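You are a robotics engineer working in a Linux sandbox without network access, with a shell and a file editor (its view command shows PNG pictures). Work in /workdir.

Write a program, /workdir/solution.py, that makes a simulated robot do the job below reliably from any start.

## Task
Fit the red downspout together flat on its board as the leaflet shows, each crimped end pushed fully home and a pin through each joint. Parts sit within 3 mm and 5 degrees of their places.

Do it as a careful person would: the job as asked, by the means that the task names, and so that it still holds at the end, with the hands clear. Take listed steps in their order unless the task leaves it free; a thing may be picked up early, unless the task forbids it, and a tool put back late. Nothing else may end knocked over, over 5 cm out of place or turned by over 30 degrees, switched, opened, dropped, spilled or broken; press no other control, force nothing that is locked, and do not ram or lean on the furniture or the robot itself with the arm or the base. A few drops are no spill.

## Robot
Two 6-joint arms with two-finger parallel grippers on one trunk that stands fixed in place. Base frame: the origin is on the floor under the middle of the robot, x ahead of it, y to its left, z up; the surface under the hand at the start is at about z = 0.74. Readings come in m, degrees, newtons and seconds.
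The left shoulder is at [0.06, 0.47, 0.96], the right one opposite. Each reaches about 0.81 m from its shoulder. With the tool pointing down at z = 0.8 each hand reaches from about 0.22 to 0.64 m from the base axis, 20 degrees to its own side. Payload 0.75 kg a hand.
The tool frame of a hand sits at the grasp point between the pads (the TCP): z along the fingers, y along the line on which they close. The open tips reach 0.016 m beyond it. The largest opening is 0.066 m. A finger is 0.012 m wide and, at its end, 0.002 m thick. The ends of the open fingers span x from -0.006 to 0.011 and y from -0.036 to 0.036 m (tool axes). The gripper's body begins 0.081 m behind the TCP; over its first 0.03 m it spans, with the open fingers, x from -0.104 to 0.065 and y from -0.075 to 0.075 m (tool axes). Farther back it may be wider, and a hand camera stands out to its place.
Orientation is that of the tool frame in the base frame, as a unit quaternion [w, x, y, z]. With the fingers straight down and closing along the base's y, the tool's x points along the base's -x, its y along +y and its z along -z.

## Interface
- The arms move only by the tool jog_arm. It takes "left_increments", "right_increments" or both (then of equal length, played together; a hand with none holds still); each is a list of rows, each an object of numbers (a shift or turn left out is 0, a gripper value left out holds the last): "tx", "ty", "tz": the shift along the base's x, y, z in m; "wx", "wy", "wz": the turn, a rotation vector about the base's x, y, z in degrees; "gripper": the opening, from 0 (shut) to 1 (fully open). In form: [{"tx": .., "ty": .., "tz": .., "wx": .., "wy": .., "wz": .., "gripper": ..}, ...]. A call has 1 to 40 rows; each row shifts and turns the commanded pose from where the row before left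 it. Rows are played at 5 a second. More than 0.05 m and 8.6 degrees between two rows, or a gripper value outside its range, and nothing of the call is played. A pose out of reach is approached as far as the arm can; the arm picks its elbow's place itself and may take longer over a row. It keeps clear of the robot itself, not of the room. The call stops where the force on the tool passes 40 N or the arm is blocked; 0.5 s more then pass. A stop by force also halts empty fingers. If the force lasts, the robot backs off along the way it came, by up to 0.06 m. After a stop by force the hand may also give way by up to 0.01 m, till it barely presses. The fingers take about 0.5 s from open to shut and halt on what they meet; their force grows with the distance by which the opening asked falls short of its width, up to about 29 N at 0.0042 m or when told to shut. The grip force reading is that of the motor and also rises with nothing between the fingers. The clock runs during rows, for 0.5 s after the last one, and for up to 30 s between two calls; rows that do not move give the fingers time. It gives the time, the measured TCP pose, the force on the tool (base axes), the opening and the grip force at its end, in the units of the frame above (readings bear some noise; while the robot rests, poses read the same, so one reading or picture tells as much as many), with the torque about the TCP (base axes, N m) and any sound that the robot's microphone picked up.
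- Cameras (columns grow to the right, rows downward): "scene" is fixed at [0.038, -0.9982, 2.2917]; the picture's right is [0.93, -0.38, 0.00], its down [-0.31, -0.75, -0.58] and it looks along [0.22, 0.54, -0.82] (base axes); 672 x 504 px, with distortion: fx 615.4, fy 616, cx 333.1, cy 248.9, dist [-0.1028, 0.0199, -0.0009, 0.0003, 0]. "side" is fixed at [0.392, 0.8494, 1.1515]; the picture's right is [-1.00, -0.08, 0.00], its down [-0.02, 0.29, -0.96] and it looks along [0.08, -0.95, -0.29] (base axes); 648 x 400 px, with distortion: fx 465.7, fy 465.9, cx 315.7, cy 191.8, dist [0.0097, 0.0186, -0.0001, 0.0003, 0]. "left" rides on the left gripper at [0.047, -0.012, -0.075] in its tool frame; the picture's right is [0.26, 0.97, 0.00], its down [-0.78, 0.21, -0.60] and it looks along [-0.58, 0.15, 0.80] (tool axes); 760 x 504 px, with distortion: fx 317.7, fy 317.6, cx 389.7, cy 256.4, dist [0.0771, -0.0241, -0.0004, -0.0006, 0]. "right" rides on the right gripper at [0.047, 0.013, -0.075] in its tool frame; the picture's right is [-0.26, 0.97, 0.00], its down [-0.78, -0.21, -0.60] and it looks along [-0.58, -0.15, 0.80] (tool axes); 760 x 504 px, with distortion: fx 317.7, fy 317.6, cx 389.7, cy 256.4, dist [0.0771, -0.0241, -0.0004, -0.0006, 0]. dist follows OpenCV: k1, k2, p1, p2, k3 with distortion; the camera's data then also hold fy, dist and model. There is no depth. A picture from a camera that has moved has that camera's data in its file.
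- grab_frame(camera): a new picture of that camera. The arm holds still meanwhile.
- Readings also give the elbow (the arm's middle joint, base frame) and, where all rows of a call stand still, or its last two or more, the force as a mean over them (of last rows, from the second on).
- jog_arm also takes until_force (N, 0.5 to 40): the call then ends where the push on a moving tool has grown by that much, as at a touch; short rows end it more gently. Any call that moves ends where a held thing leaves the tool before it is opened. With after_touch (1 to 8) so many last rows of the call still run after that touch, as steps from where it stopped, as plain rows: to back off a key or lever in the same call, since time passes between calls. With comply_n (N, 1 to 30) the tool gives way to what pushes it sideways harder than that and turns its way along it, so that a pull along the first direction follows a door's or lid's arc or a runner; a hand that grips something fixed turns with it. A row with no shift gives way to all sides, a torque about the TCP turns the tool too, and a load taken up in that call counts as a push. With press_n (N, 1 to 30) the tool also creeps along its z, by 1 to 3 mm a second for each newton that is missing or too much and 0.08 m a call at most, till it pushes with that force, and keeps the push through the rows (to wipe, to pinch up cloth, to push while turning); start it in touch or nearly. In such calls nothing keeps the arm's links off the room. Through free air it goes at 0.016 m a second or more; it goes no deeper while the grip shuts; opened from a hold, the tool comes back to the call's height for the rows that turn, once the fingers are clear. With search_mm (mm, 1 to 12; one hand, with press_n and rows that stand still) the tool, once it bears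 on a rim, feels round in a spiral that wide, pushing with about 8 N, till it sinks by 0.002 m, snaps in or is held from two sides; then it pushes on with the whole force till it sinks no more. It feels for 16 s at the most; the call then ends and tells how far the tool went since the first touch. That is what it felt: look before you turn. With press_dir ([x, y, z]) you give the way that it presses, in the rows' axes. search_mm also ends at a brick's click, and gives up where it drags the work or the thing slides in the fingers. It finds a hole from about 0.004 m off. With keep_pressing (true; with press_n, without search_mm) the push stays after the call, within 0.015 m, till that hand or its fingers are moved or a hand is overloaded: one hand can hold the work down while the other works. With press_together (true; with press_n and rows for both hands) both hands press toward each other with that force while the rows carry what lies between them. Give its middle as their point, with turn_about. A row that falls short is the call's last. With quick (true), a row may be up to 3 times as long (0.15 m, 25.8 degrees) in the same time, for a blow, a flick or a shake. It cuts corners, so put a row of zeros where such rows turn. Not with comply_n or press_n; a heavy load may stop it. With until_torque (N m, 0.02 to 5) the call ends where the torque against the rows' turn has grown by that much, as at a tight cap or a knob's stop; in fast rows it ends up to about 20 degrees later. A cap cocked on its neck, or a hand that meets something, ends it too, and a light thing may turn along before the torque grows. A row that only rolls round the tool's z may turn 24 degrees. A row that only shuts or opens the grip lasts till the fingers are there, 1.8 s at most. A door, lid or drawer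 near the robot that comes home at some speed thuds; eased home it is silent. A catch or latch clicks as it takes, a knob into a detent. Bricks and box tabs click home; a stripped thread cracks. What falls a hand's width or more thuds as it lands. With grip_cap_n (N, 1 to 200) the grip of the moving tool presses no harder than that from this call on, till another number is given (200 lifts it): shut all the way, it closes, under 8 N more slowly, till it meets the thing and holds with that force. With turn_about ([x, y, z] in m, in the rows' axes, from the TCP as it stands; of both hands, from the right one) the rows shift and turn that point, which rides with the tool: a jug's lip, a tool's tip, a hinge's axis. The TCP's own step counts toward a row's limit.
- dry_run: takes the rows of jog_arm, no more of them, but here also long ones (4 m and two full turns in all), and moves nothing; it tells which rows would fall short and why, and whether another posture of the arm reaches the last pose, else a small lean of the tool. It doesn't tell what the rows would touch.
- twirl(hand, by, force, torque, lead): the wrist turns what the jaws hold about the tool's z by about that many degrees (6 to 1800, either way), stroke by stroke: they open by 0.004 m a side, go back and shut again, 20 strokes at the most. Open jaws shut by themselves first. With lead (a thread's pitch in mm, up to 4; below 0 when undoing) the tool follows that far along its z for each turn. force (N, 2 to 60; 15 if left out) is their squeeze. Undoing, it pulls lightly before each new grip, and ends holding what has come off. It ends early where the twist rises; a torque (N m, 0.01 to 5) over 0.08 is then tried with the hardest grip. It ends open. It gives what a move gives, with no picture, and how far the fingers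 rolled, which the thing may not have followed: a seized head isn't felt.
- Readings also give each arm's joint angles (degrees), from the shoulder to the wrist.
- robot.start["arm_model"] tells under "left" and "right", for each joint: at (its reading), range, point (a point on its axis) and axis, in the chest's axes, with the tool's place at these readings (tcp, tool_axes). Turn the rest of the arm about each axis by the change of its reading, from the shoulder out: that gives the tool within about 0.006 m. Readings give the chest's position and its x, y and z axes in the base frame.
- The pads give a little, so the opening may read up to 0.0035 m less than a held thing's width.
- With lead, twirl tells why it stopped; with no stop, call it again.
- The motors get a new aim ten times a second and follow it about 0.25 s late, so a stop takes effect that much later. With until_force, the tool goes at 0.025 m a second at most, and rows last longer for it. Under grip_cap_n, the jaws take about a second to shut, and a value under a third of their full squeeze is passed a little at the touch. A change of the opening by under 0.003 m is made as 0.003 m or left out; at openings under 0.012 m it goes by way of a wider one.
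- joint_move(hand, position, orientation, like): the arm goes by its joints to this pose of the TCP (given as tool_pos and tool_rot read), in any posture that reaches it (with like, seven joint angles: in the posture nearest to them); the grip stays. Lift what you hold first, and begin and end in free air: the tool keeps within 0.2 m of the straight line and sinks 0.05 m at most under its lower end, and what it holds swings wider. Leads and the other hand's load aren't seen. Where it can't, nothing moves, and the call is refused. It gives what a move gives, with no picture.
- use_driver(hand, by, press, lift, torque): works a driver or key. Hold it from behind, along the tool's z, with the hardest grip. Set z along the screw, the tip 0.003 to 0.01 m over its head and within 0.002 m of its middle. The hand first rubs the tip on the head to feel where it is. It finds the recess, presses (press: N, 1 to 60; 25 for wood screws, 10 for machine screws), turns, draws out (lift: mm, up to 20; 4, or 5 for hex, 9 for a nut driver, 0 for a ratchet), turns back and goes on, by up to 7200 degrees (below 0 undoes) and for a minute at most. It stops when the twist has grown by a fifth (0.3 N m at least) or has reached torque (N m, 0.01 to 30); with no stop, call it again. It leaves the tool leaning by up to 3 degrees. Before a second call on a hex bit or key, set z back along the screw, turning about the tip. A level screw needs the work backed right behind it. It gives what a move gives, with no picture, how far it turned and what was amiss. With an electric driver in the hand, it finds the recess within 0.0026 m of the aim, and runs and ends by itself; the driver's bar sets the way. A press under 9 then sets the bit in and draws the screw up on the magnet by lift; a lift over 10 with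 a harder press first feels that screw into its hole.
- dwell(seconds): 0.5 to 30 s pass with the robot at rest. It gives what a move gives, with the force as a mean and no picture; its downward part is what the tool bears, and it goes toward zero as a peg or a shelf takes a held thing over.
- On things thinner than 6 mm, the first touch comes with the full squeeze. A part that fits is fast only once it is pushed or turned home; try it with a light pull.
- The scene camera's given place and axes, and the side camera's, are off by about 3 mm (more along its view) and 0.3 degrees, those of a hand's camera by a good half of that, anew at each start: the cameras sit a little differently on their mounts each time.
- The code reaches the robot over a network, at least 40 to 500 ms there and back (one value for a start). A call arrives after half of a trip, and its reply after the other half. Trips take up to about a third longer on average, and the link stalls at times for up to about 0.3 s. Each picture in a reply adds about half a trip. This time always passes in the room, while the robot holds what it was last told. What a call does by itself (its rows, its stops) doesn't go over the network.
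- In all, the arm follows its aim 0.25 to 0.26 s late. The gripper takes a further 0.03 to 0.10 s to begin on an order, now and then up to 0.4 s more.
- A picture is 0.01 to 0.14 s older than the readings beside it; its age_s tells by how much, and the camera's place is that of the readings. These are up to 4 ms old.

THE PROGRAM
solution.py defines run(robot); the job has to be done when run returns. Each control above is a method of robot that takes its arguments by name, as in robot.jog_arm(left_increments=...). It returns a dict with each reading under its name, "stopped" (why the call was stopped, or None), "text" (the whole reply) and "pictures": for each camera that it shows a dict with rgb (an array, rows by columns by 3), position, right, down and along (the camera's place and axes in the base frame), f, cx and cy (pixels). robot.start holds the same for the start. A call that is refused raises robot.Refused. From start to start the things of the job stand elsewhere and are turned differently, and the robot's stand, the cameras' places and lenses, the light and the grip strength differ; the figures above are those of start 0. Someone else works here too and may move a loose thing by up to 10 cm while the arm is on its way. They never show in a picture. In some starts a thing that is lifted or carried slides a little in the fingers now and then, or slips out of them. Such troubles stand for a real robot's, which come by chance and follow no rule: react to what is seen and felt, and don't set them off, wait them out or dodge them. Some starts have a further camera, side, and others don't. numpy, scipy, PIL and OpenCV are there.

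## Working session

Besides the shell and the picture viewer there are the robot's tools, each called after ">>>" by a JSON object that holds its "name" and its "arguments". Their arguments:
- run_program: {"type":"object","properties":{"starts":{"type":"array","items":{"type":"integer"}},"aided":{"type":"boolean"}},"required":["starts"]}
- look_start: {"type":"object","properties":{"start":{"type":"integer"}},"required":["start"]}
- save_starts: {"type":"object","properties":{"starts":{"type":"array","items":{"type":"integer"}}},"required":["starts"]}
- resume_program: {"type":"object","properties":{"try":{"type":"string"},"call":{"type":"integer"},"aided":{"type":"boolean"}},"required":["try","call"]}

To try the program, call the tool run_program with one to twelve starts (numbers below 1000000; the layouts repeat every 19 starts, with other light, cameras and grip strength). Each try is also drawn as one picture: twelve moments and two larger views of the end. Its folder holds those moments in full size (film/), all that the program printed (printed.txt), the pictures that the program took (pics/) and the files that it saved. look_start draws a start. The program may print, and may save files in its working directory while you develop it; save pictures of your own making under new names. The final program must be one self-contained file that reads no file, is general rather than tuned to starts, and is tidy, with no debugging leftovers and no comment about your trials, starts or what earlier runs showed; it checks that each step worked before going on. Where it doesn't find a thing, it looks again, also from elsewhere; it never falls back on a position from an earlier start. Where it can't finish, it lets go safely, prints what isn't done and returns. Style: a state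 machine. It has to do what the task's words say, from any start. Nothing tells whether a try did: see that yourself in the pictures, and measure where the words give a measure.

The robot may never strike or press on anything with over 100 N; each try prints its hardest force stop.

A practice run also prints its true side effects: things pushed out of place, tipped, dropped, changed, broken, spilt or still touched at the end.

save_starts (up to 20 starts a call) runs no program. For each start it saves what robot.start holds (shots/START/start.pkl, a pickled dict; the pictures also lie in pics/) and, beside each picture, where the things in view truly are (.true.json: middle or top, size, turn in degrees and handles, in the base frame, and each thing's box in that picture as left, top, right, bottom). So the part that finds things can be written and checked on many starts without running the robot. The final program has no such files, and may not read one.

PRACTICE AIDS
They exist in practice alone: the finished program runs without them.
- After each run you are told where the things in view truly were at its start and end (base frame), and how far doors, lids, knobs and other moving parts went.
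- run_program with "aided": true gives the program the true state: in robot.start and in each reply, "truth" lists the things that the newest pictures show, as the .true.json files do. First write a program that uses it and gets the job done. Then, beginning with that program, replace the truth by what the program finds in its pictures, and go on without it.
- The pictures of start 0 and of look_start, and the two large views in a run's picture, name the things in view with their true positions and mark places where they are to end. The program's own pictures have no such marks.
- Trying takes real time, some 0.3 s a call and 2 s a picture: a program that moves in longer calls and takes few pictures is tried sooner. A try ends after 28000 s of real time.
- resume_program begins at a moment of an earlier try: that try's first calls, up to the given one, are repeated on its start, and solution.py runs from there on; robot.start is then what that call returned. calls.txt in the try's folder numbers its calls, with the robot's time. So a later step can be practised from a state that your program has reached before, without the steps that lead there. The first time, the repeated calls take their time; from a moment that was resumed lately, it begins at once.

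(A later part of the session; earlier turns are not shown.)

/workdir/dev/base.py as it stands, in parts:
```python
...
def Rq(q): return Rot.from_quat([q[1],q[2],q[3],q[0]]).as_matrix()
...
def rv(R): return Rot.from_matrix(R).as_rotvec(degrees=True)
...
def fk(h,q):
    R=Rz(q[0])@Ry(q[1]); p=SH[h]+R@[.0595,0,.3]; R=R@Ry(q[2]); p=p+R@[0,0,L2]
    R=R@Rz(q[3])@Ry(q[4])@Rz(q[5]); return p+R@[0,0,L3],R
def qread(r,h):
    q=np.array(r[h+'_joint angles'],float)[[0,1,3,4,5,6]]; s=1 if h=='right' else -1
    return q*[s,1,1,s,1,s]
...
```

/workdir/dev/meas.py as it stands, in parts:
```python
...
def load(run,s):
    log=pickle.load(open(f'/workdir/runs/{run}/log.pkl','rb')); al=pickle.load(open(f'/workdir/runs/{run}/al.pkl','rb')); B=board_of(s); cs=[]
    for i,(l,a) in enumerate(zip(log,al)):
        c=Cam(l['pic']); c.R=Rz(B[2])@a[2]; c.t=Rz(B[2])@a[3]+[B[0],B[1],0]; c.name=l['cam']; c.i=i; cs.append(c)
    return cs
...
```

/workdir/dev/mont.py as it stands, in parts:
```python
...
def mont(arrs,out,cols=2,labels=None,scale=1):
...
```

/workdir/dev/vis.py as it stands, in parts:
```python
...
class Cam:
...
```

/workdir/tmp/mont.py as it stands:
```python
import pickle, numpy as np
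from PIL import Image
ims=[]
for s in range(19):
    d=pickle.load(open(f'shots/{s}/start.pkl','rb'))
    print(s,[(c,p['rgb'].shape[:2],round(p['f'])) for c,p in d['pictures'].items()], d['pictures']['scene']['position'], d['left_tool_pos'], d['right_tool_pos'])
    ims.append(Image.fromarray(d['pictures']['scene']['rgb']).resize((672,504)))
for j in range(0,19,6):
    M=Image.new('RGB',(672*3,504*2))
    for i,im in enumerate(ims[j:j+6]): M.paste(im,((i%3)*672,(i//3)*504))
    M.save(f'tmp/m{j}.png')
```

```bash
cd /workdir; cat dev/vis.py dev/grain.py dev/mont.py dev/meas.py
```

```text
import sys; sys.path.insert(0,'/workdir/dev')
from base import *
import cv2
from mont import mont
ZB=.752
class Cam:
    def __init__(s,pic):
        s.rgb=pic['rgb']; s.K=np.array([[pic['f'],0,pic['cx']],[0,pic.get('fy',pic['f']),pic['cy']],[0,0,1.]]); s.d=np.array(pic.get('dist',np.zeros(5)),float)
        R=np.array([pic['right'],pic['down'],pic['along']],float).T; u,_,v=np.linalg.svd(R); s.R=u@v; s.t=np.array(pic['position'],float)
        s.R0=s.R.copy(); s.t0=s.t.copy(); s.h,s.w=s.rgb.shape[:2]
    def proj(s,P,R=None,t=None):
        R=s.R if R is None else R; t=s.t if t is None else t
        c=(np.asarray(P)-t)@R; z=np.maximum(c[...,2],1e-4); x=c[...,0]/z; y=c[...,1]/z
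        r2=np.minimum(x*x+y*y,2.6); k1,k2,p1,p2,k3=s.d; f=1+r2*(k1+r2*(k2+r2*k3))
        return np.stack([s.K[0,0]*(x*f+2*p1*x*y+p2*(r2+2*x*x))+s.K[0,2],s.K[1,1]*(y*f+p1*(r2+2*y*y)+2*p2*x*y)+s.K[1,2]],-1)
    def norm(s,uv):
        return cv2.undistortPointsIter(np.asarray(uv,np.float64).reshape(-1,1,2),s.K,s.d,None,None,(3,30,1e-9)).reshape(-1,2)
    def rays(s,uv):
        n=s.norm(uv); return np.c_[n,np.ones(len(n))]@s.R.T
    def hit(s,uv,z=ZB):
        r=s.rays(uv); return s.t+r*((z-s.t[2])/r[:,2])[:,None]
    def ortho(s,x0,x1,y0,y1,res,z=ZB,img=None):
        X,Y=np.meshgrid(np.arange(x0,x1,res),np.arange(y0,y1,res),indexing='ij')
        uv=s.proj(np.stack([X,Y,np.full_like(X,z)],-1)).astype(np.float32)
        return cv2.remap(s.rgb if img is None else img,uv[...,0],uv[...,1],cv2.INTER_LINEAR)
from vis import *
import json,glob
RES=.001
GX,GY=np.meshgrid(np.arange(-.19,.19,RES),np.arange(-.46,.46,RES),indexing='ij')
INSIDE=(abs(GX)<.174)&(abs(GY)<.444)&~((GX<-.108)&(GY>-.20)&(GY<.08))
def woodmask(rgb):
    f=cv2.GaussianBlur(rgb,(0,0),1.2).astype(np.float32)+1
    a=np.log(f[...,0]/f[...,1]); b=np.log(f[...,1]/f[...,2])
    return (a>.03)&(a<.42)&(b>.18)&(b<.85)&(a<b*.95)&(f[...,1]>45)
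def to_board(c,B):
    """express cam in the board frame (x,y,yaw)"""
    Rb=Rz(B[2]); o=np.array([B[0],B[1],0]); c.R=Rb.T@c.R; c.t=Rb.T@(c.t-o); c.R0=c.R.copy(); c.t0=c.t.copy(); return c
def band(c,inside=True,s1=1,s2=4):
    if not hasattr(c,'g'):
        c.m=cv2.erode(woodmask(c.rgb).astype(np.uint8),np.ones((5,5),np.uint8),borderValue=0).astype(np.float32)
        c.g=np.log(c.rgb.astype(np.float32).sum(2)+3)
    P=np.stack([GX,GY,np.full_like(GX,ZB)],-1); uv=c.proj(P).astype(np.float32)
    d=P-c.t; dist=np.linalg.norm(d,axis=2); foot=dist*dist/(c.t[2]-ZB)/c.K[0,0]
    G=cv2.remap(c.g,uv[...,0],uv[...,1],cv2.INTER_CUBIC); M=(cv2.remap(c.m,uv[...,0],uv[...,1],cv2.INTER_LINEAR)>.99)&(foot<.005)&(d@c.R[:,2]>.4*dist)
    if inside: M&=INSIDE
    M=M.astype(np.float32)
    bl=lambda s: cv2.GaussianBlur(G*M,(0,0),s)/(cv2.GaussianBlur(M,(0,0),s)+1e-6)
    B=(bl(s1)-bl(s2)); M=cv2.erode(M,np.ones((3,3),np.uint8))
    sd=np.sqrt(cv2.GaussianBlur(B*B*M,(0,0),14)/(cv2.GaussianBlur(M,(0,0),14)+1e-6)+.004**2)
    return np.clip(B/sd,-2.5,2.5)*M,M,foot
def samp(img,P):
    n=len(P); k=(-n)%200
    u=np.r_[(P[:,1]-GY[0,0])/RES,np.zeros(k)].astype(np.float32).reshape(-1,200); v=np.r_[(P[:,0]-GX[0,0])/RES,np.zeros(k)].astype(np.float32).reshape(-1,200)
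    o=cv2.remap(img,u,v,cv2.INTER_LINEAR); return o.reshape(n+k,-1)[:n]
class Map:
    def __init__(s): s.S=np.zeros(GX.shape,np.float32); s.W=np.zeros(GX.shape,np.float32)
    def add(s,c,w=1):
        B,M,foot=band(c); W=(M*w/(1+(foot/.001)**2)).astype(np.float32); s.S+=B*W; s.W+=W
    def finish(s):
        s.B=(s.S/(s.W+1e-6)).astype(np.float32); s.M=(s.W>1e-4).astype(np.float32); s.lv={}
        for sg in(0,1.5):
            b=cv2.GaussianBlur(s.B,(0,0),sg) if sg else s.B
            gx,gy=np.gradient(b,RES); s.lv[sg]=np.dstack([b,gx,gy,cv2.erode(s.M,np.ones((3,3),np.uint8))]).astype(np.float32)
    def refine(s,c,st=.008,sr=4,its=((1.5,8),(0,10))):
        B,M,foot=band(c); k=M>0; k[1::2]=False; k[:,1::2]=False
        if k.sum()<300: return 0,None
        P=np.c_[GX[k],GY[k],np.full(k.sum(),ZB)]; rc=(P-c.t)@c.R; v=B[k]; w0=1/(1+(foot[k]/.002)**2)
        for sg,n in its:
            for it in range(n):
                r=rc@c.R.T; lam=(ZB-c.t[2])/r[:,2]; d=r*lam[:,None]; P=c.t+d
                m=samp(s.lv[sg],P); w=w0*(m[:,3]>.99)
                if w.sum()<50: return 0,None
                g=np.c_[m[:,1],m[:,2],-(m[:,1]*r[:,0]+m[:,2]*r[:,1])/r[:,2]]
                gain=(w*v*m[:,0]).sum()/(w*m[:,0]**2).sum(); gain=max(gain,.3)
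                e=v-gain*m[:,0]; J=np.c_[g,np.cross(d,g)]*gain
                w=w/(1+e*e)/.5**2/12
                H=(J*w[:,None]).T@J; b=(J*w[:,None]).T@e
                pr=np.r_[[1/st**2]*3,[1/np.radians(sr)**2]*3]; x0=np.r_[c.t-c.t0,np.radians(rv(c.R@c.R0.T))]
                x=np.linalg.solve(H+np.diag(pr),b-pr*x0)*1.3
                c.t=c.t+x[:3]; c.R=vr(np.degrees(x[3:]))@c.R
        w=w0*(m[:,3]>.99); ncc=(w*v*m[:,0]).sum()/np.sqrt((w*v*v).sum()*(w*m[:,0]**2).sum())
        return ncc,np.linalg.inv(H+np.diag(pr))
    def search(s,c,yaws=np.arange(-9,9.1,1.5),tilts=(-4,0,4),rng=20,top=4):
        B,M,foot=band(c,False); k=(M>0)&(foot<.003)&~((GX<-.09)&(GY>-.21)&(GY<.09)); 
        if k.sum()<1500: return 0,None
        P=np.c_[GX[k],GY[k],np.full(k.sum(),ZB)][::2]; v=B[k][::2]; rc=(P-c.t)@c.R; ctr=np.median(P,0)
        ref=np.pad(cv2.resize(s.B,None,fx=.5,fy=.5,interpolation=cv2.INTER_AREA),rng); H,W=ref.shape[0]-2*rng,ref.shape[1]-2*rng
        R0,t0=c.R.copy(),c.t.copy(); cands=[]
        for a in tilts:
          for b in tilts:
            for y in yaws:
                D=vr([a,b,y]); R=D@R0; t=ctr+D@(t0-ctr); r=rc@R.T; Q=t+r*((ZB-t[2])/r[:,2])[:,None]
                i=((Q[:,0]-GX[0,0])/.002+.25).astype(int); j=((Q[:,1]-GY[0,0])/.002+.25).astype(int); g=(i>=0)&(i<H)&(j>=0)&(j<W)
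                T=np.bincount(i[g]*W+j[g],v[g],H*W).reshape(H,W).astype(np.float32)
                i0,i1,j0,j1=i[g].min(),i[g].max()+1,j[g].min(),j[g].max()+1
                C=cv2.matchTemplate(ref[i0:i1+2*rng,j0:j1+2*rng],T[i0:i1,j0:j1],cv2.TM_CCORR); u=np.unravel_index(C.argmax(),C.shape)
                cands.append((C.max(),R,t+[(u[0]-rng)*.002,(u[1]-rng)*.002,0]))
        cands.sort(key=lambda a:-a[0]); best=(0,None,R0,t0)
        for sc,R,t in cands[:top]:
            c.R,c.t=R,t; s.refine(c); ncc,cov=s.refine(c)
            if ncc>best[0]: best=(ncc,cov,c.R,c.t)
            if ncc>.75: break
        c.R,c.t=best[2:]; return best[:2]
def board_of(s):
    t=[t for t in json.load(open(f'/workdir/shots/{s%19}/pics/000_scene.true.json'))['things'] if 'board' in t['name']][0]
    return (t['centre'][0],t['centre'][1],t['yaw']+90)
def show(m,out): cv2.imwrite(out,cv2.resize(np.clip(128+m.B*50,0,255).astype(np.uint8),None,fx=2,fy=2))
import sys,pickle
from PIL import Image, ImageDraw
def mont(arrs,out,cols=2,labels=None,scale=1):
    w=max(a.shape[1] for a in arrs);h=max(a.shape[0] for a in arrs)
    rows=(len(arrs)+cols-1)//cols
    M=Image.new('RGB',(w*cols,h*rows)); D=ImageDraw.Draw(M)
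    for i,a in enumerate(arrs):
        M.paste(Image.fromarray(a),((i%cols)*w,(i//cols)*h))
        if labels: D.text(((i%cols)*w+3,(i//cols)*h+3),str(labels[i]),fill=(0,255,0))
    if scale!=1: M=M.resize((int(M.width*scale),int(M.height*scale)),Image.LANCZOS)
    M.save(out)
if __name__=='__main__':
    log=pickle.load(open(sys.argv[1],'rb')); idx=[int(a) for a in sys.argv[2:]]
    mont([list(log[i]['pictures'].values())[0]['rgb'] for i in idx],'/workdir/tmp/a.png',2,idx)
from grain import *
def load(run,s):
    log=pickle.load(open(f'/workdir/runs/{run}/log.pkl','rb')); al=pickle.load(open(f'/workdir/runs/{run}/al.pkl','rb')); B=board_of(s); cs=[]
    for i,(l,a) in enumerate(zip(log,al)):
        c=Cam(l['pic']); c.R=Rz(B[2])@a[2]; c.t=Rz(B[2])@a[3]+[B[0],B[1],0]; c.name=l['cam']; c.i=i; cs.append(c)
    return cs
def plane(c,o,u,v,hu,hv,res=.0002,grid=True):
    a,b=np.meshgrid(np.arange(-hu,hu,res),np.arange(hv,-hv,-res)); P=np.array(o)+a[...,None]*np.array(u)+b[...,None]*np.array(v)
    uv=c.proj(P).astype(np.float32); im=cv2.remap(c.rgb,uv[...,0],uv[...,1],cv2.INTER_CUBIC)
    im=(255*(im/255.)**.7).astype(np.uint8)
    if grid:
        for i in np.arange(-20,21)*.01:
            for j in np.arange(-20,21)*.01:
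                x,y=int(round((i+hu)/res)),int(round((hv-j)/res)); cv2.circle(im,(x,y),3 if i==0 and j==0 else 1,(0,255,255),-1)
    return im
def best(cs,P,n,k=4):
    sc=[]
    for c in cs:
        uv=c.proj(np.array(P)).round().astype(int)
        if (uv<0).any() or (uv[:,0]>=c.w).any() or (uv[:,1]>=c.h).any(): sc.append(0); continue
        px=c.rgb[uv[:,1],uv[:,0]].astype(int); d=c.t-np.mean(P,0)
        sc.append(((px[:,0]>px[:,2]*1.4).mean())**4*(d@n)/np.linalg.norm(d)**2)
    return [cs[i] for i in np.argsort(sc)[::-1][:k]]
```

View /workdir/start0/pics/000_scene.png

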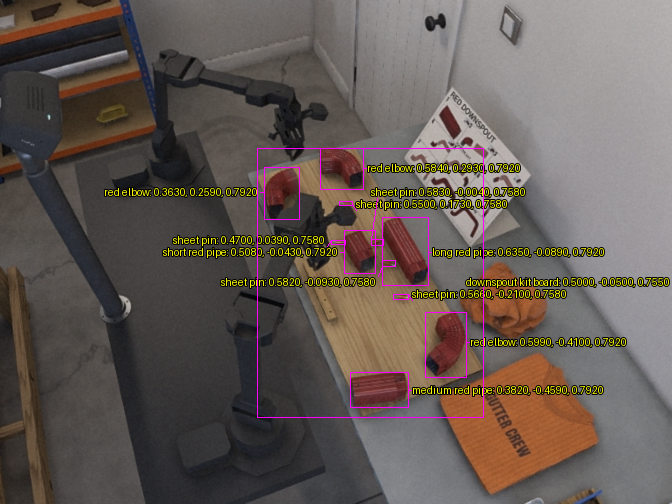

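```bash
cd /workdir; cat dev/fitarm.py; cat dev/x_calib.py; cat dev/x_servo.py; ls tmp | head -100; ls runs/003_start4 runs/003_start4/pics; cat shots/4/pics/000_scene.true.json | head -80
```

```text
import sys; sys.path.insert(0,'/workdir/dev')
from grain import *
from scipy.optimize import least_squares
def torq(q):
    a=np.radians(q); R=Rz(q[0])@Ry(q[1]); e=R@[.0595,0,.3]; R2=R@Ry(q[2]); w=e+R2@[0,0,.3]; R4=R2@Rz(q[3]); R5=R4@Ry(q[4]); R6=R5@Rz(q[5])
    ms=[(.8,e*.6,1),(.6,e+(w-e)*.55,2),(.9,w+R6@[0,0,.09],5)]
    ax=[np.array([0,0,1.]),R[:,1],R[:,1],R2[:,2],R4[:,1],R5[:,2]]; pt=[0*e,0*e,e,w,w,w]
    return np.array([sum(ax[j]@np.cross(p-pt[j],[0,0,-9.81*m]) for m,p,k in ms if k>=j) for j in range(6)])
for run,s in(('004_start9',9),('004_start14',14)):
    log=pickle.load(open(f'runs/{run}/log.pkl','rb')); al=pickle.load(open(f'runs/{run}/al.pkl','rb')); B=board_of(s)
    for h in('left','right'):
        D=[]
        for l,a in zip(log,al):
            if l['cam']!=h or a[0]<.8: continue
            c=Cam(l['pic']); p=np.array(l['read'][h+'_tool_pos']); R=Rq(l['read'][h+'_tool_rot'])
            D.append([c,p,R,Rz(B[2])@a[2],Rz(B[2])@a[3]+[B[0],B[1],0],qread(l['read'],h),a[1]])
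        mt=np.mean([d[2].T@(d[0].t-d[1]) for d in D],0); mR=Rot.from_matrix([d[2].T@d[0].R for d in D]).mean().as_matrix()
        print(run,h,'mount',mt,np.std([d[2].T@(d[0].t-d[1]) for d in D],0),mR.T.round(4).tolist())
        for d in D:
            R=d[0].R@mR.T; p=d[0].t-R@mt; q=ik(h,p,R); d.append(q); d.append(torq(q))
        print(' q diff',np.std([d[5]-d[7] for d in D],0))
        def res(x,mode):
            o=[]
            for c,p,R,Rt,tt,_,cov,q,T in D:
                qq=q+x[:6]
                if mode>0: qq=qq+T*x[12:18]
                p,R=fk(h,qq)
                if mode>1: p=SH[h]+vr([x[18],x[19],0])@(p-SH[h])+x[20:23]*1e-3; R=vr([x[18],x[19],0])@R
                o.append(np.r_[(p+R@(mt+x[6:9]*1e-3)-tt)*1e3,rv(R@vr(x[9:12])@mR@Rt.T)*5])
            return np.r_[np.ravel(o),x[6:9]*.3,x[9:12]*1,x[12:]*.05]
        for mode in(0,1,2):
            r=least_squares(res,np.zeros(23),args=(mode,),loss='soft_l1'); e=r.fun[:len(D)*6].reshape(-1,6)/[1,1,1,5,5,5]
            print('  mode',mode,'rms',np.sqrt((e**2).mean(0)).round(2),'off',r.x[:6].round(2),'mount',r.x[6:12].round(2),'flex',r.x[12:18].round(2),r.x[18:].round(2))
        x=r.x; E=[]
        for c,p,R,Rt,tt,_,cov,q,T in D:
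            R=Rt@mR.T@vr(x[9:12]).T; p=tt-R@(mt+x[6:9]*1e-3); E.append(np.r_[ik(h,p,R)-q,T,q])
        pickle.dump(np.array(E),open(f'tmp/E_{s}_{h}.pkl','wb'))
def run(robot):
    b=Bot(robot); rng=np.random.default_rng(1)
    B=[t for t in robot.start['truth'] if 'board' in t['name']][0]['centre']
    for h,sg in(('left',1),('right',-1)): b.go(h,[.12,.72*sg,1.05],ori(60*sg))
    b.snap('scene')
    for h,sg in(('left',1),('right',-1)):
        b.go(h,[.35,.3*sg,1.05],ori(0))
        n=0
        while n<36:
            aim=np.array([B[0]+rng.uniform(-.12,.12),B[1]+sg*rng.uniform(-.12,.4),.752])
            rad=np.degrees(np.arctan2(aim[1]-SH[h][1],aim[0]-SH[h][0]))
            R=Rz(rad)@Ry(-rng.uniform(-25,40))@DOWN@Rz(rng.uniform(-110,110) if n%2 else rng.uniform(-30,30))
            ray=R@np.array([-.35,0,.94]); z=rng.uniform(.89,1.0)
            if ray[2]>-.72: continue
            p=aim+ray*(z-.752)/ray[2]
            c=b.cmd[h]
            from scipy.spatial.transform import Slerp
            sl=Slerp([0,1],Rot.from_matrix([c[1],R]))
            qs=[ik(h,c[0]+(p-c[0])*t,sl(t).as_matrix()) for t in np.linspace(0,1,20)]
            if not all(ok(h,c[0]+(p-c[0])*t,sl(t).as_matrix()) for t in np.linspace(0,1,20)): continue
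            if np.abs(np.diff(qs,axis=0)).max()>40: continue
            b.go(h,p,R,rest=2,say=True); b.snap(h); n+=1
        b.go(h,[.35,.3*sg,1.05],ori(0)); b.go(h,[.12,.72*sg,1.05],ori(60*sg))
    b.save()
def run(robot):
    b=Bot(robot); h='left'
    b.go('right',[.25,-.5,1.05],ori(0))
    p0=np.array([.48,.2,.93]); R0=ori(-30,15)
    b.go(h,p0,R0,rest=0); q0=ik(h,p0,R0)
    def qq(): return (ik(h,*b.pose(h))-q0).round(2),((b.pose(h)[0]-p0)*1e3).round(1),b.last['time_s']
    print('arrive',*qq())
    for i in range(10):
        b.last=robot.dwell(seconds=.5); print('dwell',*qq())
    for i in range(10):
        b.last=robot.jog_arm(left_increments=[{}]); print('zero',*qq())
    for i in range(5):
        b.last=robot.jog_arm(right_increments=[{'tx':.01}]); print('other',*qq())
    for i in range(5):
        r=robot.grab_frame(camera='left'); print('pic',r['pictures']['left']['position']); time.sleep(.5)
    for i in range(10):
        b.last=robot.jog_arm(left_increments=[{'tz':.0001*(-1)**i}]); print('tiny',*qq())
E_14_left.pkl
E_14_right.pkl
E_9_left.pkl
E_9_right.pkl
a.png
b.png
c.png
m0.png
m12.png
m18.png
m6.png
mont.py
o1
o2
t.py
tr.py
runs/003_start4:
calls.txt
film
film.png
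log.pkl
pics
printed.txt
solution.py

runs/003_start4/pics:
000_left.json
000_left.png
000_right.json
000_right.png
000_scene.json
000_scene.png
000_side.json
000_side.png
002_left.json
002_left.png
005_left.json
005_left.png
007_left.json
007_left.png
009_left.json
009_left.png
012_left.json
012_left.png
014_left.json
014_left.png
016_left.json
016_left.png
019_left.json
019_left.png
021_left.json
021_left.png
023_left.json
023_left.png
027_right.json
027_right.png
029_right.json
029_right.png
032_right.json
032_right.png
035_right.json
035_right.png
037_scene.json
037_scene.png
{"time_s": 0.0, "things": [{"name": "red elbow", "centre": [0.319, 0.348, 0.792], "size": [0.13, 0.129, 0.08], "yaw": -147.0, "tilt": 0, "foot_top_z": [0.752, 0.832], "box": [353, 335, 423, 422]}, {"name": "short red pipe", "centre": [0.522, 0.139, 0.792], "size": [0.098, 0.057, 0.08], "yaw": -46.0, "tilt": 0, "foot_top_z": [0.752, 0.832], "box": [322, 233, 359, 291]}, {"name": "red elbow", "centre": [0.534, 0.343, 0.792], "size": [0.13, 0.129, 0.08], "yaw": -15.0, "tilt": 180, "foot_top_z": [0.752, 0.832], "box": [258, 285, 309, 381]}, {"name": "long red pipe", "centre": [0.585, -0.039, 0.792], "size": [0.198, 0.057, 0.08], "yaw": -90.0, "tilt": 0, "foot_top_z": [0.752, 0.832], "box": [319, 171, 373, 240]}, {"name": "red elbow", "centre": [0.549, -0.36, 0.792], "size": [0.13, 0.129, 0.08], "yaw": -90.0, "tilt": 180, "foot_top_z": [0.752, 0.832], "box": [377, 125, 432, 166]}, {"name": "medium red pipe", "centre": [0.375, -0.263, 0.792], "size": [0.138, 0.057, 0.08], "yaw": -69.0, "tilt": 0, "foot_top_z": [0.752, 0.832], "box": [442, 153, 471, 208]}, {"name": "sheet pin", "centre": [0.441, -0.159, 0.758], "size": [0.013, 0.013, 0.042], "yaw": 129.0, "tilt": 90, "foot_top_z": [0.752, 0.765], "box":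 [410, 202, 425, 208]}, {"name": "sheet pin", "centre": [0.422, 0.006, 0.758], "size": [0.013, 0.013, 0.042], "yaw": -167.0, "tilt": 90, "foot_top_z": [0.752, 0.765], "box": [398, 242, 404, 255]}, {"name": "sheet pin", "centre": [0.523, -0.095, 0.758], "size": [0.013, 0.013, 0.042], "yaw": -52.0, "tilt": 90, "foot_top_z": [0.752, 0.765], "box": [371, 207, 387, 212]}, {"name": "sheet pin", "centre": [0.44, 0.06, 0.758], "size": [0.013, 0.013, 0.042], "yaw": -65.0, "tilt": 90, "foot_top_z": [0.752, 0.765], "box": [377, 257, 396, 263]}, {"name": "sheet pin", "centre": [0.349, -0.152, 0.758], "size": [0.013, 0.013, 0.042], "yaw": -39.0, "tilt": 90, "foot_top_z": [0.752, 0.765], "box": [443, 212, 458, 220]}, {"name": "downspout kit board", "centre": [0.45, 0.0, 0.755], "size": [0.9, 0.36, 0.03], "yaw": -90.0, "tilt": 0, "foot_top_z": [0.74, 0.77], "box": [217, 146, 504, 449]}]}
```

```bash
cd /workdir; cat > tmp/t.py <<'E'
import sys; sys.path.insert(0,'/workdir/dev')
from vis import *
log=pickle.load(open('runs/003_start4/log.pkl','rb'))
arr=[list(l['pictures'].values())[0]['rgb'] for l in log]
mont(arr,'tmp/a.png',4,list(range(len(arr))),.5)
E
python tmp/t.py
```

```text
(no output)
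```

View /workdir/tmp/a.png

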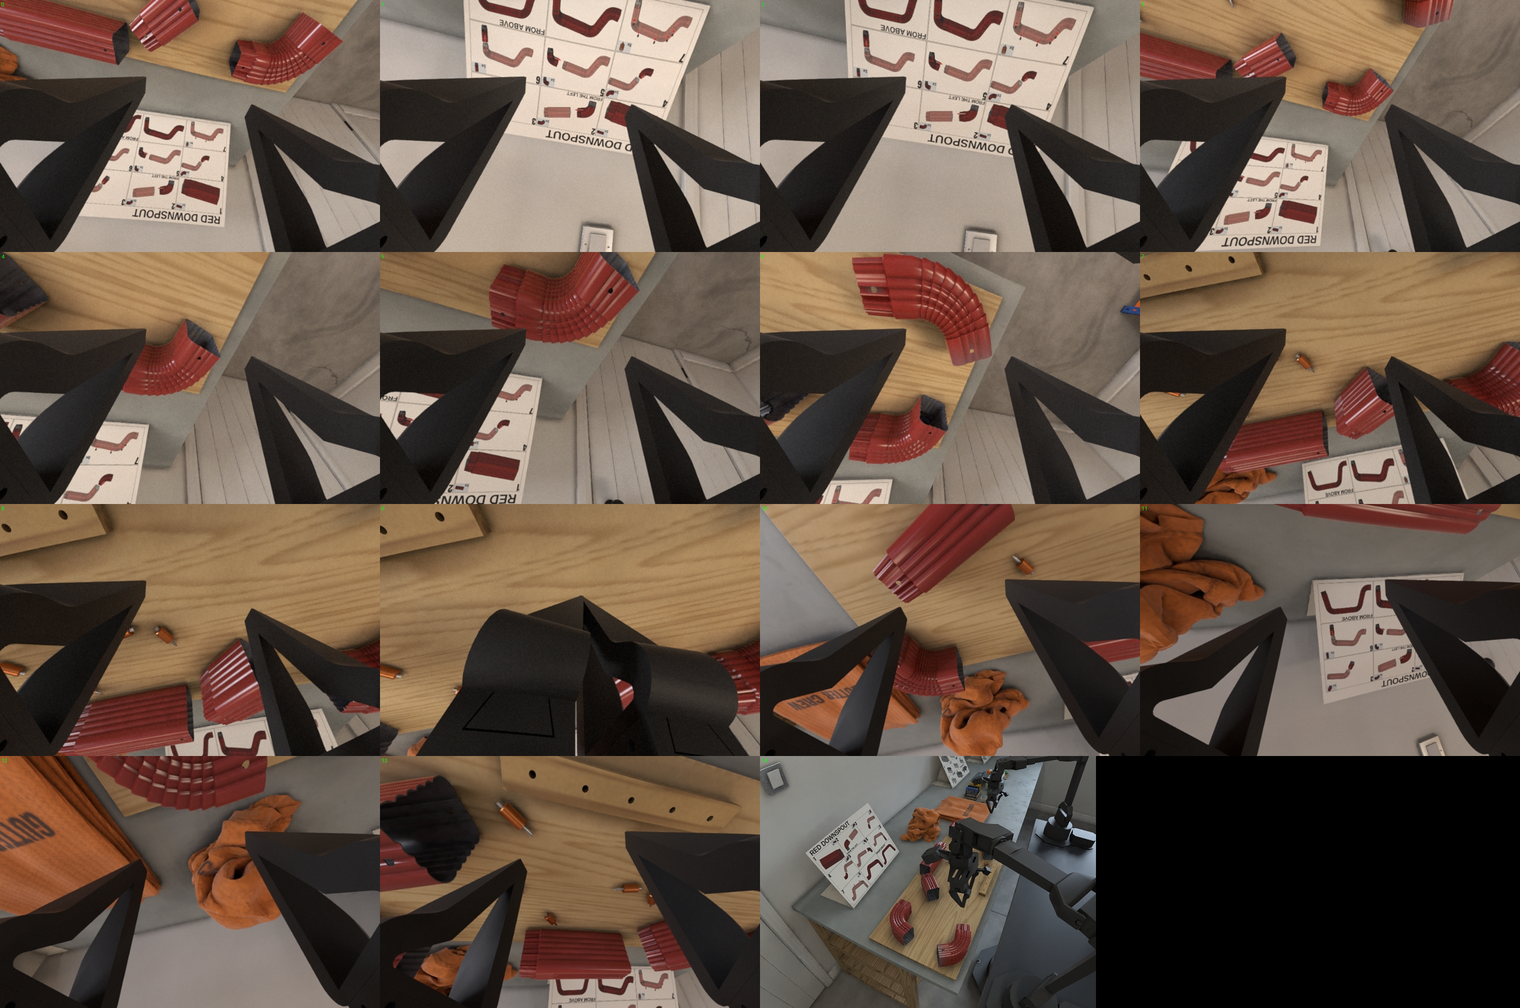

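```bash
cd /workdir; cat > tmp/t.py <<'E'
import sys; sys.path.insert(0,'/workdir/dev')
from vis import *
log=pickle.load(open('runs/003_start4/log.pkl','rb'))
arr=[list(l['pictures'].values())[0]['rgb'] for l in log]
a=cv2.resize(arr[1][:320,150:660][::-1,::-1].copy(),None,fx=3,fy=3,interpolation=cv2.INTER_CUBIC)
b=cv2.resize(arr[11][130:400,330:650][::-1,::-1].copy(),None,fx=3,fy=3,interpolation=cv2.INTER_CUBIC)
mont([a],'tmp/a.png',1);mont([b],'tmp/b.png',1)
E
python tmp/t.py
```

```text
(no output)
```

View /workdir/tmp/a.png

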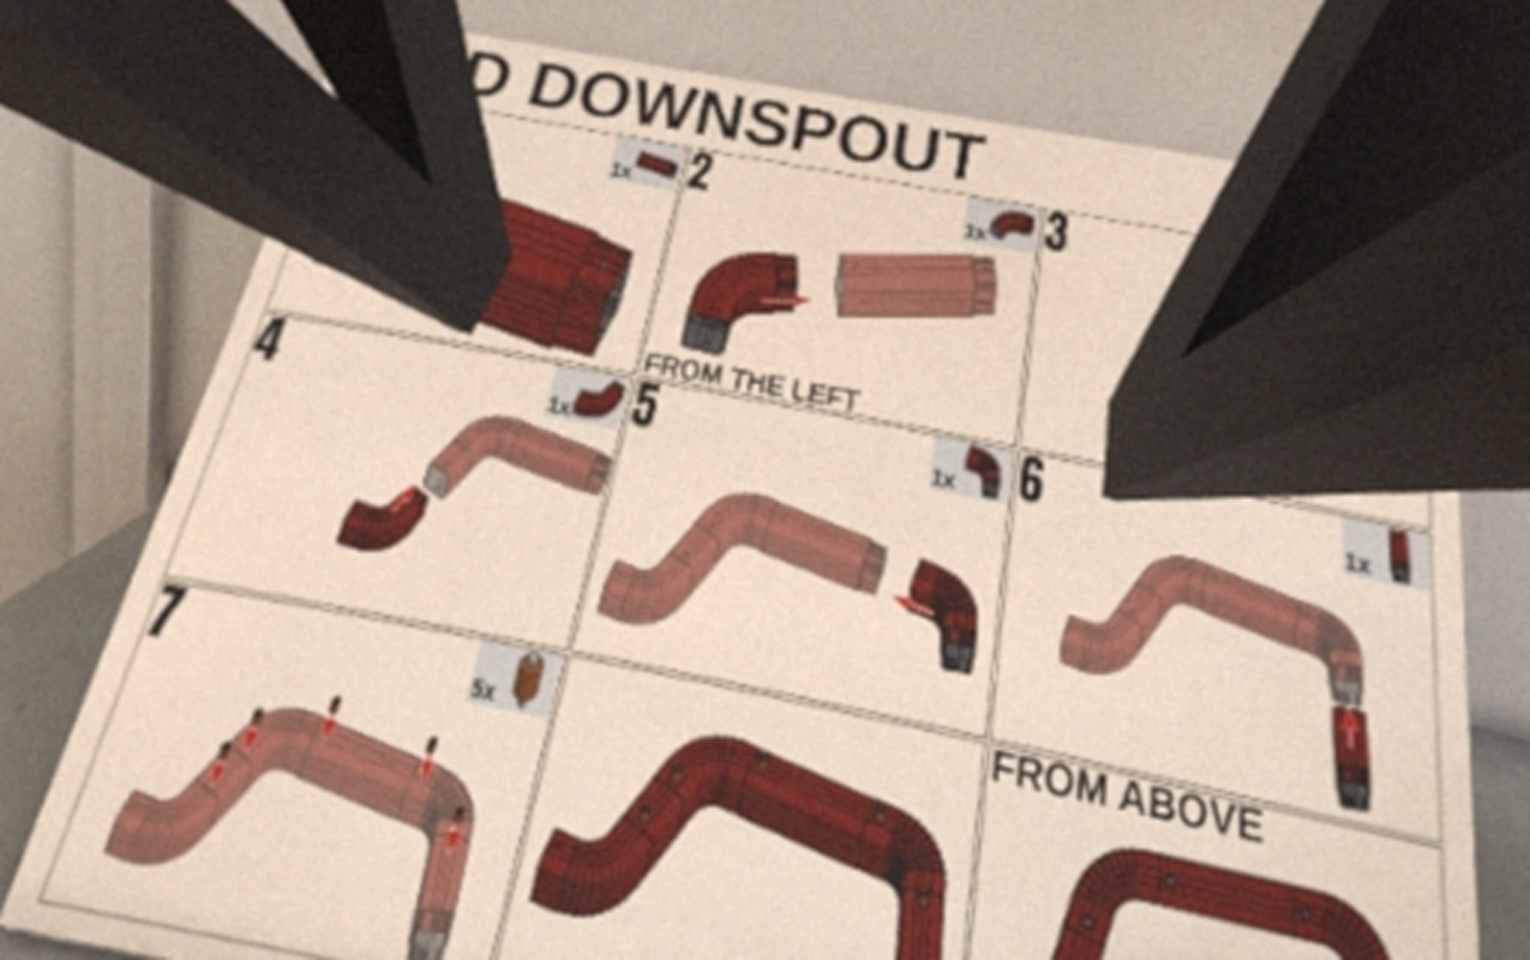

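```bash
cd /workdir; pip list 2>/dev/null | head -30; cat > tmp/t.py <<'E'
import sys; sys.path.insert(0,'/workdir/dev')
from vis import *
import glob
log=pickle.load(open('runs/004_start9/log.pkl','rb'))
l=log[3]; print({k:v for k,v in l['read'].items() if k not in('text','truth')}); print({k:v for k,v in l['pic'].items() if k!='rgb'}); print(l['read']['text'])
for s in (0,1,2,3,20,21):
    st=pickle.load(open(f'shots/{s}/start.pkl','rb'))
    for h in('left','right'):
        c=Cam(st['pictures'][h]); p=np.array(st[h+'_tool_pos']); R=Rq(st[h+'_tool_rot'])
        print(s,h,R.T@(c.t-p),(R.T@c.R).T.round(4).tolist(),c.K[0,0],c.K[:2,2],c.d,c.rgb.shape)
print(st['arm_model'])
E
python tmp/t.py; cat runs/004_start9/calls.txt | tail -3; ls -la --time-style=full-iso runs/004_start9 runs/004_start14
```

```text
{'stopped': None, 'time_s': 23.4, 'left_tool_pos': [0.4746, 0.2102, 0.9241], 'left_tool_rot': [-0.041, 0.432, 0.901, -0.006], 'left_force': [-7.6, 4.4, -1.1], 'left_mean force': [-6.61, 4.46, -0.7], 'left_wrist_torque': [-0.05, 0.07, 0.05], 'left_width': 0.066, 'left_gripper_force': 0.1, 'left_joint angles': [31.6, 32.4, 0.0, 68.8, 1.1, 83.4, -19.9], 'left_elbow': [0.2401, 0.3591, 1.181], 'right_tool_pos': [0.118, -0.7167, 1.0556], 'right_tool_rot': [0.005, 0.501, 0.865, 0.013], 'right_force': [-0.1, 1.8, -1.4], 'right_mean force': [-0.52, 2.64, -1.18], 'right_wrist_torque': [0.07, -0.03, -0.05], 'right_width': 0.066, 'right_gripper_force': 0.0, 'right_joint angles': [-77.9, -19.5, 0.0, 110.9, 1.4, 89.4, -17.9], 'right_elbow': [0.051, -0.4272, 1.2631], "left joints allow a turn about the tool's z of": [150.0, -190.0], 'chest position': [-0.0001, 0.0, 0.9597], 'chest axes': [[1.0, 0.0, 0.0], [0.0, 1.0, 0.0], [0.0, 0.0, 1.0]]}
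{'position': array([0.441 , 0.2367, 1.0031]), 'right': array([ 0.5942,  0.8038, -0.0257]), 'down': array([ 0.6889, -0.4923,  0.5321]), 'along': array([ 0.415 , -0.3339, -0.8464]), 'f': 317.7, 'cx': 389.7, 'cy': 256.4, 'fy': 317.6, 'dist': array([ 0.0771, -0.0241, -0.0004, -0.0006,  0.    ]), 'model': 'radial', 'age_s': 0.047}
time_s: 23.4
left_tool_pos: [0.4746, 0.2102, 0.9241]
left_tool_rot: [-0.041, 0.432, 0.901, -0.006]
left_force: [-7.6, 4.4, -1.1]
left_mean force: [-6.61, 4.46, -0.7]
left_wrist_torque: [-0.05, 0.07, 0.05]
left_width: 0.066
left_gripper_force: 0.1
left_joint angles: [31.6, 32.4, 0.0, 68.8, 1.1, 83.4, -19.9]
left_elbow: [0.2401, 0.3591, 1.181]
right_tool_pos: [0.118, -0.7167, 1.0556]
right_tool_rot: [0.005, 0.501, 0.865, 0.013]
right_force: [-0.1, 1.8, -1.4]
right_mean force: [-0.52, 2.64, -1.18]
right_wrist_torque: [0.07, -0.03, -0.05]
right_width: 0.066
right_gripper_force: 0.0
right_joint angles: [-77.9, -19.5, 0.0, 110.9, 1.4, 89.4, -17.9]
right_elbow: [0.051, -0.4272, 1.2631]
left joints allow a turn about the tool's z of: [150.0, -190.0]
chest position: [-0.0001, 0.0, 0.9597]
chest axes: [[1.0, 0.0, 0.0], [0.0, 1.0, 0.0], [0.0, 0.0, 1.0]]
0 left [ 0.0467 -0.0126 -0.0751] [[0.2576, 0.9662, 0.0021], [-0.7753, 0.208, -0.5964], [-0.5767, 0.152, 0.8027]] 317.7 [389.7 256.4] [ 0.0771 -0.0241 -0.0004 -0.0006  0.    ] (504, 760, 3)
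0 right [ 0.0464  0.0132 -0.0758] [[-0.2563, 0.9666, 0.0027], [-0.7759, -0.2041, -0.597], [-0.5765, -0.1551, 0.8023]] 317.7 [389.7 256.4] [ 0.0771 -0.0241 -0.0004 -0.0006  0.    ] (504, 760, 3)
1 left [ 0.048  -0.0122 -0.0753] [[0.2563, 0.9666, 0.0003], [-0.7757, 0.2058, -0.5966], [-0.5767, 0.1527, 0.8025]] 317.7 [389.7 256.4] [ 0.0771 -0.0241 -0.0004 -0.0006  0.    ] (504, 760, 3)
1 right [ 0.0484  0.0124 -0.0754] [[-0.2564, 0.9666, 0.0001], [-0.7757, -0.2057, -0.5967], [-0.5767, -0.1531, 0.8025]] 317.7 [389.7 256.4] [ 0.0771 -0.0241 -0.0004 -0.0006  0.    ] (504, 760, 3)
2 left [ 0.0463 -0.0127 -0.0752] [[0.2553, 0.9669, 0.0014], [-0.775, 0.2055, -0.5976], [-0.5781, 0.1515, 0.8018]] 317.7 [389.7 256.4] [ 0.0771 -0.0241 -0.0004 -0.0006  0.    ] (504, 760, 3)
2 right [ 0.0461  0.0128 -0.0754] [[-0.2559, 0.9667, -0.0002], [-0.7757, -0.2054, -0.5967], [-0.5769, -0.1525, 0.8025]] 317.7 [389.7 256.4] [ 0.0771 -0.0241 -0.0004 -0.0006  0.    ] (504, 760, 3)
3 left [ 0.0479 -0.012  -0.0752] [[0.2553, 0.9669, -0.0008], [-0.7756, 0.2043, -0.5972], [-0.5773, 0.1531, 0.8021]] 317.7 [389.7 256.4] [ 0.0771 -0.0241 -0.0004 -0.0006  0.    ] (504, 760, 3)
3 right [ 0.0487  0.0126 -0.0755] [[-0.2568, 0.9665, 0.0011], [-0.7751, -0.2052, -0.5975], [-0.5772, -0.1543, 0.8019]] 317.7 [389.7 256.4] [ 0.0771 -0.0241 -0.0004 -0.0006  0.    ] (504, 760, 3)
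20 left [ 0.0471 -0.0116 -0.0753] [[0.2543, 0.9671, -0.0008], [-0.7762, 0.2036, -0.5967], [-0.5769, 0.1523, 0.8025]] 317.7 [389.7 256.4] [ 0.0771 -0.0241 -0.0004 -0.0006  0.    ] (504, 760, 3)
20 right [ 0.048   0.0128 -0.0752] [[-0.2572, 0.9664, -0.0], [-0.7745, -0.2062, -0.598], [-0.5779, -0.1538, 0.8015]] 317.7 [389.7 256.4] [ 0.0771 -0.0241 -0.0004 -0.0006  0.    ] (504, 760, 3)
21 left [ 0.0481 -0.0127 -0.075 ] [[0.2576, 0.9663, 0.001], [-0.7747, 0.2071, -0.5974], [-0.5774, 0.1531, 0.8019]] 317.7 [389.7 256.4] [ 0.0771 -0.0241 -0.0004 -0.0006  0.    ] (504, 760, 3)
21 right [ 0.0486  0.0116 -0.0746] [[-0.254, 0.9672, -0.0003], [-0.7751, -0.2037, -0.5981], [-0.5786, -0.1517, 0.8014]] 317.7 [389.7 256.4] [ 0.0771 -0.0241 -0.0004 -0.0006  0.    ] (504, 760, 3)
{'left': {'at': [25.21, -15.47, 0.0, 108.14, -0.01, 88.42, 25.06], 'range': [[-175.0, 175.0], [-104.0, 70.0], [0.0, 0.0], [2.0, 178.0], [-175.0, 175.0], [-105.0, 126.0], [-175.0, 175.0]], 'point': [[0.06, 0.47, -0.048], [0.06, 0.47, 0.0], [0.06, 0.47, 0.0], [0.0395, 0.4796, 0.305], [0.2203, 0.3945, 0.2957], [0.3106, 0.352, 0.2911], [0.3089, 0.3529, 0.1863]], 'axis': [[0.0, 0.0, -1.0], [0.426, 0.9047, 0.0], [0.0, 0.0, 0.0], [0.426, 0.9047, 0.0], [-0.9038, 0.4255, 0.0465], [0.426, 0.9047, 0.0002], [0.0171, -0.0082, 0.9998]], 'slides': [False, False, False, False, False, False, False], 'tcp': [0.3073, 0.3536, 0.0914], 'tool_axes': [[-0.9999, 0.0018, 0.0163], [0.0019, 1.0, 0.0082], [-0.0163, 0.0082, -0.9998]]}, 'right': {'at': [-22.67, 1.79, 0.0, 89.15, -0.15, 90.74, -22.62], 'range': [[-175.0, 175.0], [-104.0, 70.0], [0.0, 0.0], [2.0, 178.0], [-175.0, 175.0], [-105.0, 126.0], [-175.0, 175.0]], 'point': [[0.06, -0.47, -0.0481], [0.06, -0.47, 0.0], [0.06, -0.47, 0.0], [0.1236, -0.4966, 0.298], [0.3081, -0.5736, 0.2947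], [0.4004, -0.6121, 0.293], [0.3974, -0.6112, 0.1883]], 'axis': [[0.0, 0.0, 1.0], [0.3854, 0.9228, 0.0], [0.0, 0.0, 0.0], [0.3854, 0.9228, 0.0], [0.9226, -0.3853, -0.0165], [0.3853, 0.9228, -0.0025], [-0.0282, 0.009, -0.9996]], 'slides': [False, False, False, False, False, False, False], 'tcp': [0.3948, -0.6103, 0.0934], 'tool_axes': [[-0.9996, 0.0015, 0.0274], [0.0017, 1.0, 0.009], [-0.0274, 0.009, -0.9996]]}}
151 326.9 s grab_frame
152 331.4 s jog_arm
153 335.4 s jog_arm
runs/004_start14:
total 83964
drwxr-xr-x 4 agent agent     4096 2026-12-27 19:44:41.517312554 +0000 .
drwxr-xr-x 8 agent agent     4096 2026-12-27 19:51:16.533326992 +0000 ..
-rw-r--r-- 1 agent agent    36886 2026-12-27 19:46:10.879701646 +0000 al.pkl
-rw-r--r-- 1 agent agent     3110 1970-01-01 00:00:00.000000000 +0000 calls.txt
drwxr-xr-x 2 agent agent     4096 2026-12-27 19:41:01.309304506 +0000 film
-rw-r--r-- 1 agent agent  1340984 1970-01-01 00:00:00.000000000 +0000 film.png
-rw-r--r-- 1 agent agent 84224331 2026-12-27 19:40:46.045303948 +0000 log.pkl
-rw-r--r-- 1 agent agent   321114 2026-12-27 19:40:46.055215107 +0000 moves.pkl
drwxr-xr-x 2 agent agent     4096 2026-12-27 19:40:39.441001581 +0000 pics
-rw-r--r-- 1 agent agent     8639 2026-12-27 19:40:38.073229983 +0000 printed.txt
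-rw-r--r-- 1 agent agent     4780 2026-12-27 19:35:30.930095140 +0000 solution.py

runs/004_start9:
total 83856
drwxr-xr-x 4 agent agent     4096 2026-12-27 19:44:43.617312631 +0000 .
drwxr-xr-x 8 agent agent     4096 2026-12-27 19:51:16.533326992 +0000 ..
-rw-r--r-- 1 agent agent    36886 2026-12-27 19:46:10.878698406 +0000 al.pkl
-rw-r--r-- 1 agent agent     3123 1970-01-01 00:00:00.000000000 +0000 calls.txt
drwxr-xr-x 2 agent agent     4096 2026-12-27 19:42:12.605307111 +0000 film
-rw-r--r-- 1 agent agent  1235463 1970-01-01 00:00:00.000000000 +0000 film.png
-rw-r--r-- 1 agent agent 84223591 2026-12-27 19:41:56.145306510 +0000 log.pkl
-rw-r--r-- 1 agent agent   321169 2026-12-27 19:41:56.157497949 +0000 moves.pkl
drwxr-xr-x 2 agent agent     4096 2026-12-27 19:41:48.752312250 +0000 pics
-rw-r--r-- 1 agent agent     8521 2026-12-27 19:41:47.001306176 +0000 printed.txt
-rw-r--r-- 1 agent agent     4780 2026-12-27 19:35:30.343562645 +0000 solution.py
```

```bash
cd /workdir; df -h . | tail -1; cat > tmp/t.py <<'E'
import sys; sys.path.insert(0,'/workdir/dev')
from vis import *
for run,s in(('004_start9',9),('004_start14',14)):
  log=pickle.load(open(f'runs/{run}/log.pkl','rb'))
  st=pickle.load(open(f'shots/{s}/start.pkl','rb'))
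  for h in('left','right'):
    A=[];Bq=[];C=[]
    for l in log:
        if l['cam']!=h: continue
        c=Cam(l['pic']); p=np.array(l['read'][h+'_tool_pos']); R=Rq(l['read'][h+'_tool_rot']); p2,R2=fk(h,qread(l['read'],h))
        A.append(np.r_[R.T@(c.t-p)*1e3,rv(R.T@c.R)]); Bq.append(np.r_[R2.T@(c.t-p2)*1e3,rv(R2.T@c.R)]); C.append(np.r_[(p-p2)*1e3,rv(R@R2.T)])
    print(h,'cam-tool',np.mean(A,0),np.std(A,0)); print('  cam-fk',np.mean(Bq,0),np.std(Bq,0)); print('  tool-fk',np.mean(C,0),np.std(C,0))
    c=Cam(st['pictures'][h]); p=np.array(st[h+'_tool_pos']); R=Rq(st[h+'_tool_rot']); print('  start',np.r_[R.T@(c.t-p)*1e3,rv(R.T@c.R)])
E
python tmp/t.py
```

```text
/dev/vda        252G  2.0G   80G   3% /
left cam-tool [ 47.0581 -12.8502 -75.2493 -31.1532 -23.9761  72.4642] [0.4508 0.297  0.1489 0.0502 0.0483 0.0511]
  cam-fk [ 46.9653 -12.9211 -75.2762 -31.182  -23.9984  72.4103] [0.4071 0.2639 0.2349 0.0483 0.0482 0.0392]
  tool-fk [ 0.0906 -0.0248  0.0572 -0.0217 -0.0032  0.0459] [0.2064 0.258  0.2639 0.0651 0.0593 0.055 ]
  start [ 47.5488 -12.9342 -75.0778 -31.109  -23.9749  72.436 ]
right cam-tool [ 47.535   11.9413 -75.4752 -25.7053 -33.3537 100.8349] [0.5606 0.4403 0.1991 0.0545 0.0703 0.0476]
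  cam-fk [ 47.4564  11.9957 -75.4831 -25.7206 -33.4059 100.8773] [0.533  0.4473 0.2666 0.0455 0.0608 0.0416]
  tool-fk [ 0.0275  0.0452  0.0333  0.0075 -0.0292 -0.0541] [0.2468 0.2501 0.2598 0.057  0.0582 0.0714]
  start [ 46.9613  11.6113 -75.3672 -25.6599 -33.4091 100.9191]
left cam-tool [ 47.3869 -12.1075 -75.3079 -31.1702 -23.9161  72.4732] [0.3302 0.3732 0.1371 0.0781 0.0531 0.0456]
  cam-fk [ 47.3451 -12.1609 -75.3285 -31.2046 -23.9512  72.3994] [0.389  0.3819 0.2541 0.0757 0.0541 0.0468]
  tool-fk [ 0.1112 -0.0556  0.0621 -0.0348 -0.0265  0.0586] [0.2079 0.2934 0.2621 0.062  0.062  0.0641]
  start [ 47.0576 -11.8301 -75.1281 -31.2597 -23.8928  72.4477]
right cam-tool [ 47.1374  13.1104 -75.4189 -25.7303 -33.367  100.8186] [0.5361 0.4208 0.1289 0.0737 0.0703 0.0602]
  cam-fk [ 47.0527  13.0912 -75.4695 -25.7605 -33.414  100.8679] [0.5815 0.4173 0.249  0.0839 0.0882 0.0549]
  tool-fk [ 0.1103  0.0462  0.0967  0.0412 -0.0172 -0.0608] [0.2164 0.2525 0.3162 0.0718 0.0659 0.0635]
  start [ 47.3016  13.2587 -75.5286 -25.8051 -33.2791 100.9573]
```

```bash
cd /workdir; cat > tmp/t.py <<'E'
import sys; sys.path.insert(0,'/workdir/dev')
from vis import *
for run,s in(('004_start9',9),('004_start14',14)):
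  log=pickle.load(open(f'runs/{run}/log.pkl','rb'))
  for h in('left','right'):
    A=[];y=[];y2=[]
    for l in log:
        if l['cam']!=h: continue
        c=Cam(l['pic']); p=np.array(l['read'][h+'_tool_pos']); R=Rq(l['read'][h+'_tool_rot'])
        A.append(np.c_[R,np.eye(3)]); y.append((c.t-p)*1e3)
    A=np.vstack(A);y=np.hstack(y); x=np.linalg.lstsq(A,y,rcond=None)[0]; print(h,x,(A@x-y).reshape(-1,3).std(0))
    print(np.round((A@x-y).reshape(-1,3)[:8],2))
E
python tmp/t.py
```

```text
left [ 47.1303 -12.4407 -75.4432  -0.3369  -0.553   -0.1845] [0.1577 0.145  0.1579]
[[-0.05  0.17  0.18]
 [-0.16 -0.3  -0.  ]
 [ 0.17  0.   -0.19]
 [-0.1  -0.03 -0.01]
 [-0.06 -0.22  0.1 ]
 [-0.05  0.1  -0.23]
 [-0.    0.16  0.17]
 [ 0.02  0.15  0.01]]
right [ 47.1568  12.5398 -75.3754   0.1852  -0.9613   0.0325] [0.1829 0.1957 0.1667]
[[ 0.07  0.09  0.23]
 [ 0.3  -0.05 -0.34]
 [ 0.11  0.12 -0.3 ]
 [ 0.11  0.21 -0.08]
 [ 0.19 -0.05 -0.05]
 [ 0.17 -0.01 -0.17]
 [ 0.22 -0.   -0.05]
 [ 0.07 -0.28  0.1 ]]
left [ 47.1675 -12.486  -75.3977   0.0338   0.6205  -0.1404] [0.1484 0.1406 0.1379]
[[-0.04 -0.25 -0.08]
 [-0.16 -0.21 -0.07]
 [-0.24 -0.03 -0.07]
 [-0.2   0.05  0.15]
 [-0.1  -0.06 -0.11]
 [ 0.04  0.19  0.1 ]
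 [ 0.    0.11  0.  ]
 [ 0.16 -0.04 -0.1 ]]
right [ 47.1478  12.4838 -75.248   -0.5409   0.7165   0.1902] [0.154  0.1305 0.1416]
[[ 0.04 -0.03  0.15]
 [-0.11 -0.02 -0.17]
 [ 0.3  -0.05  0.31]
 [-0.17 -0.08 -0.05]
 [ 0.15 -0.05 -0.17]
 [-0.09  0.02 -0.13]
 [-0.01  0.33 -0.25]
 [-0.23 -0.05 -0.04]]
```

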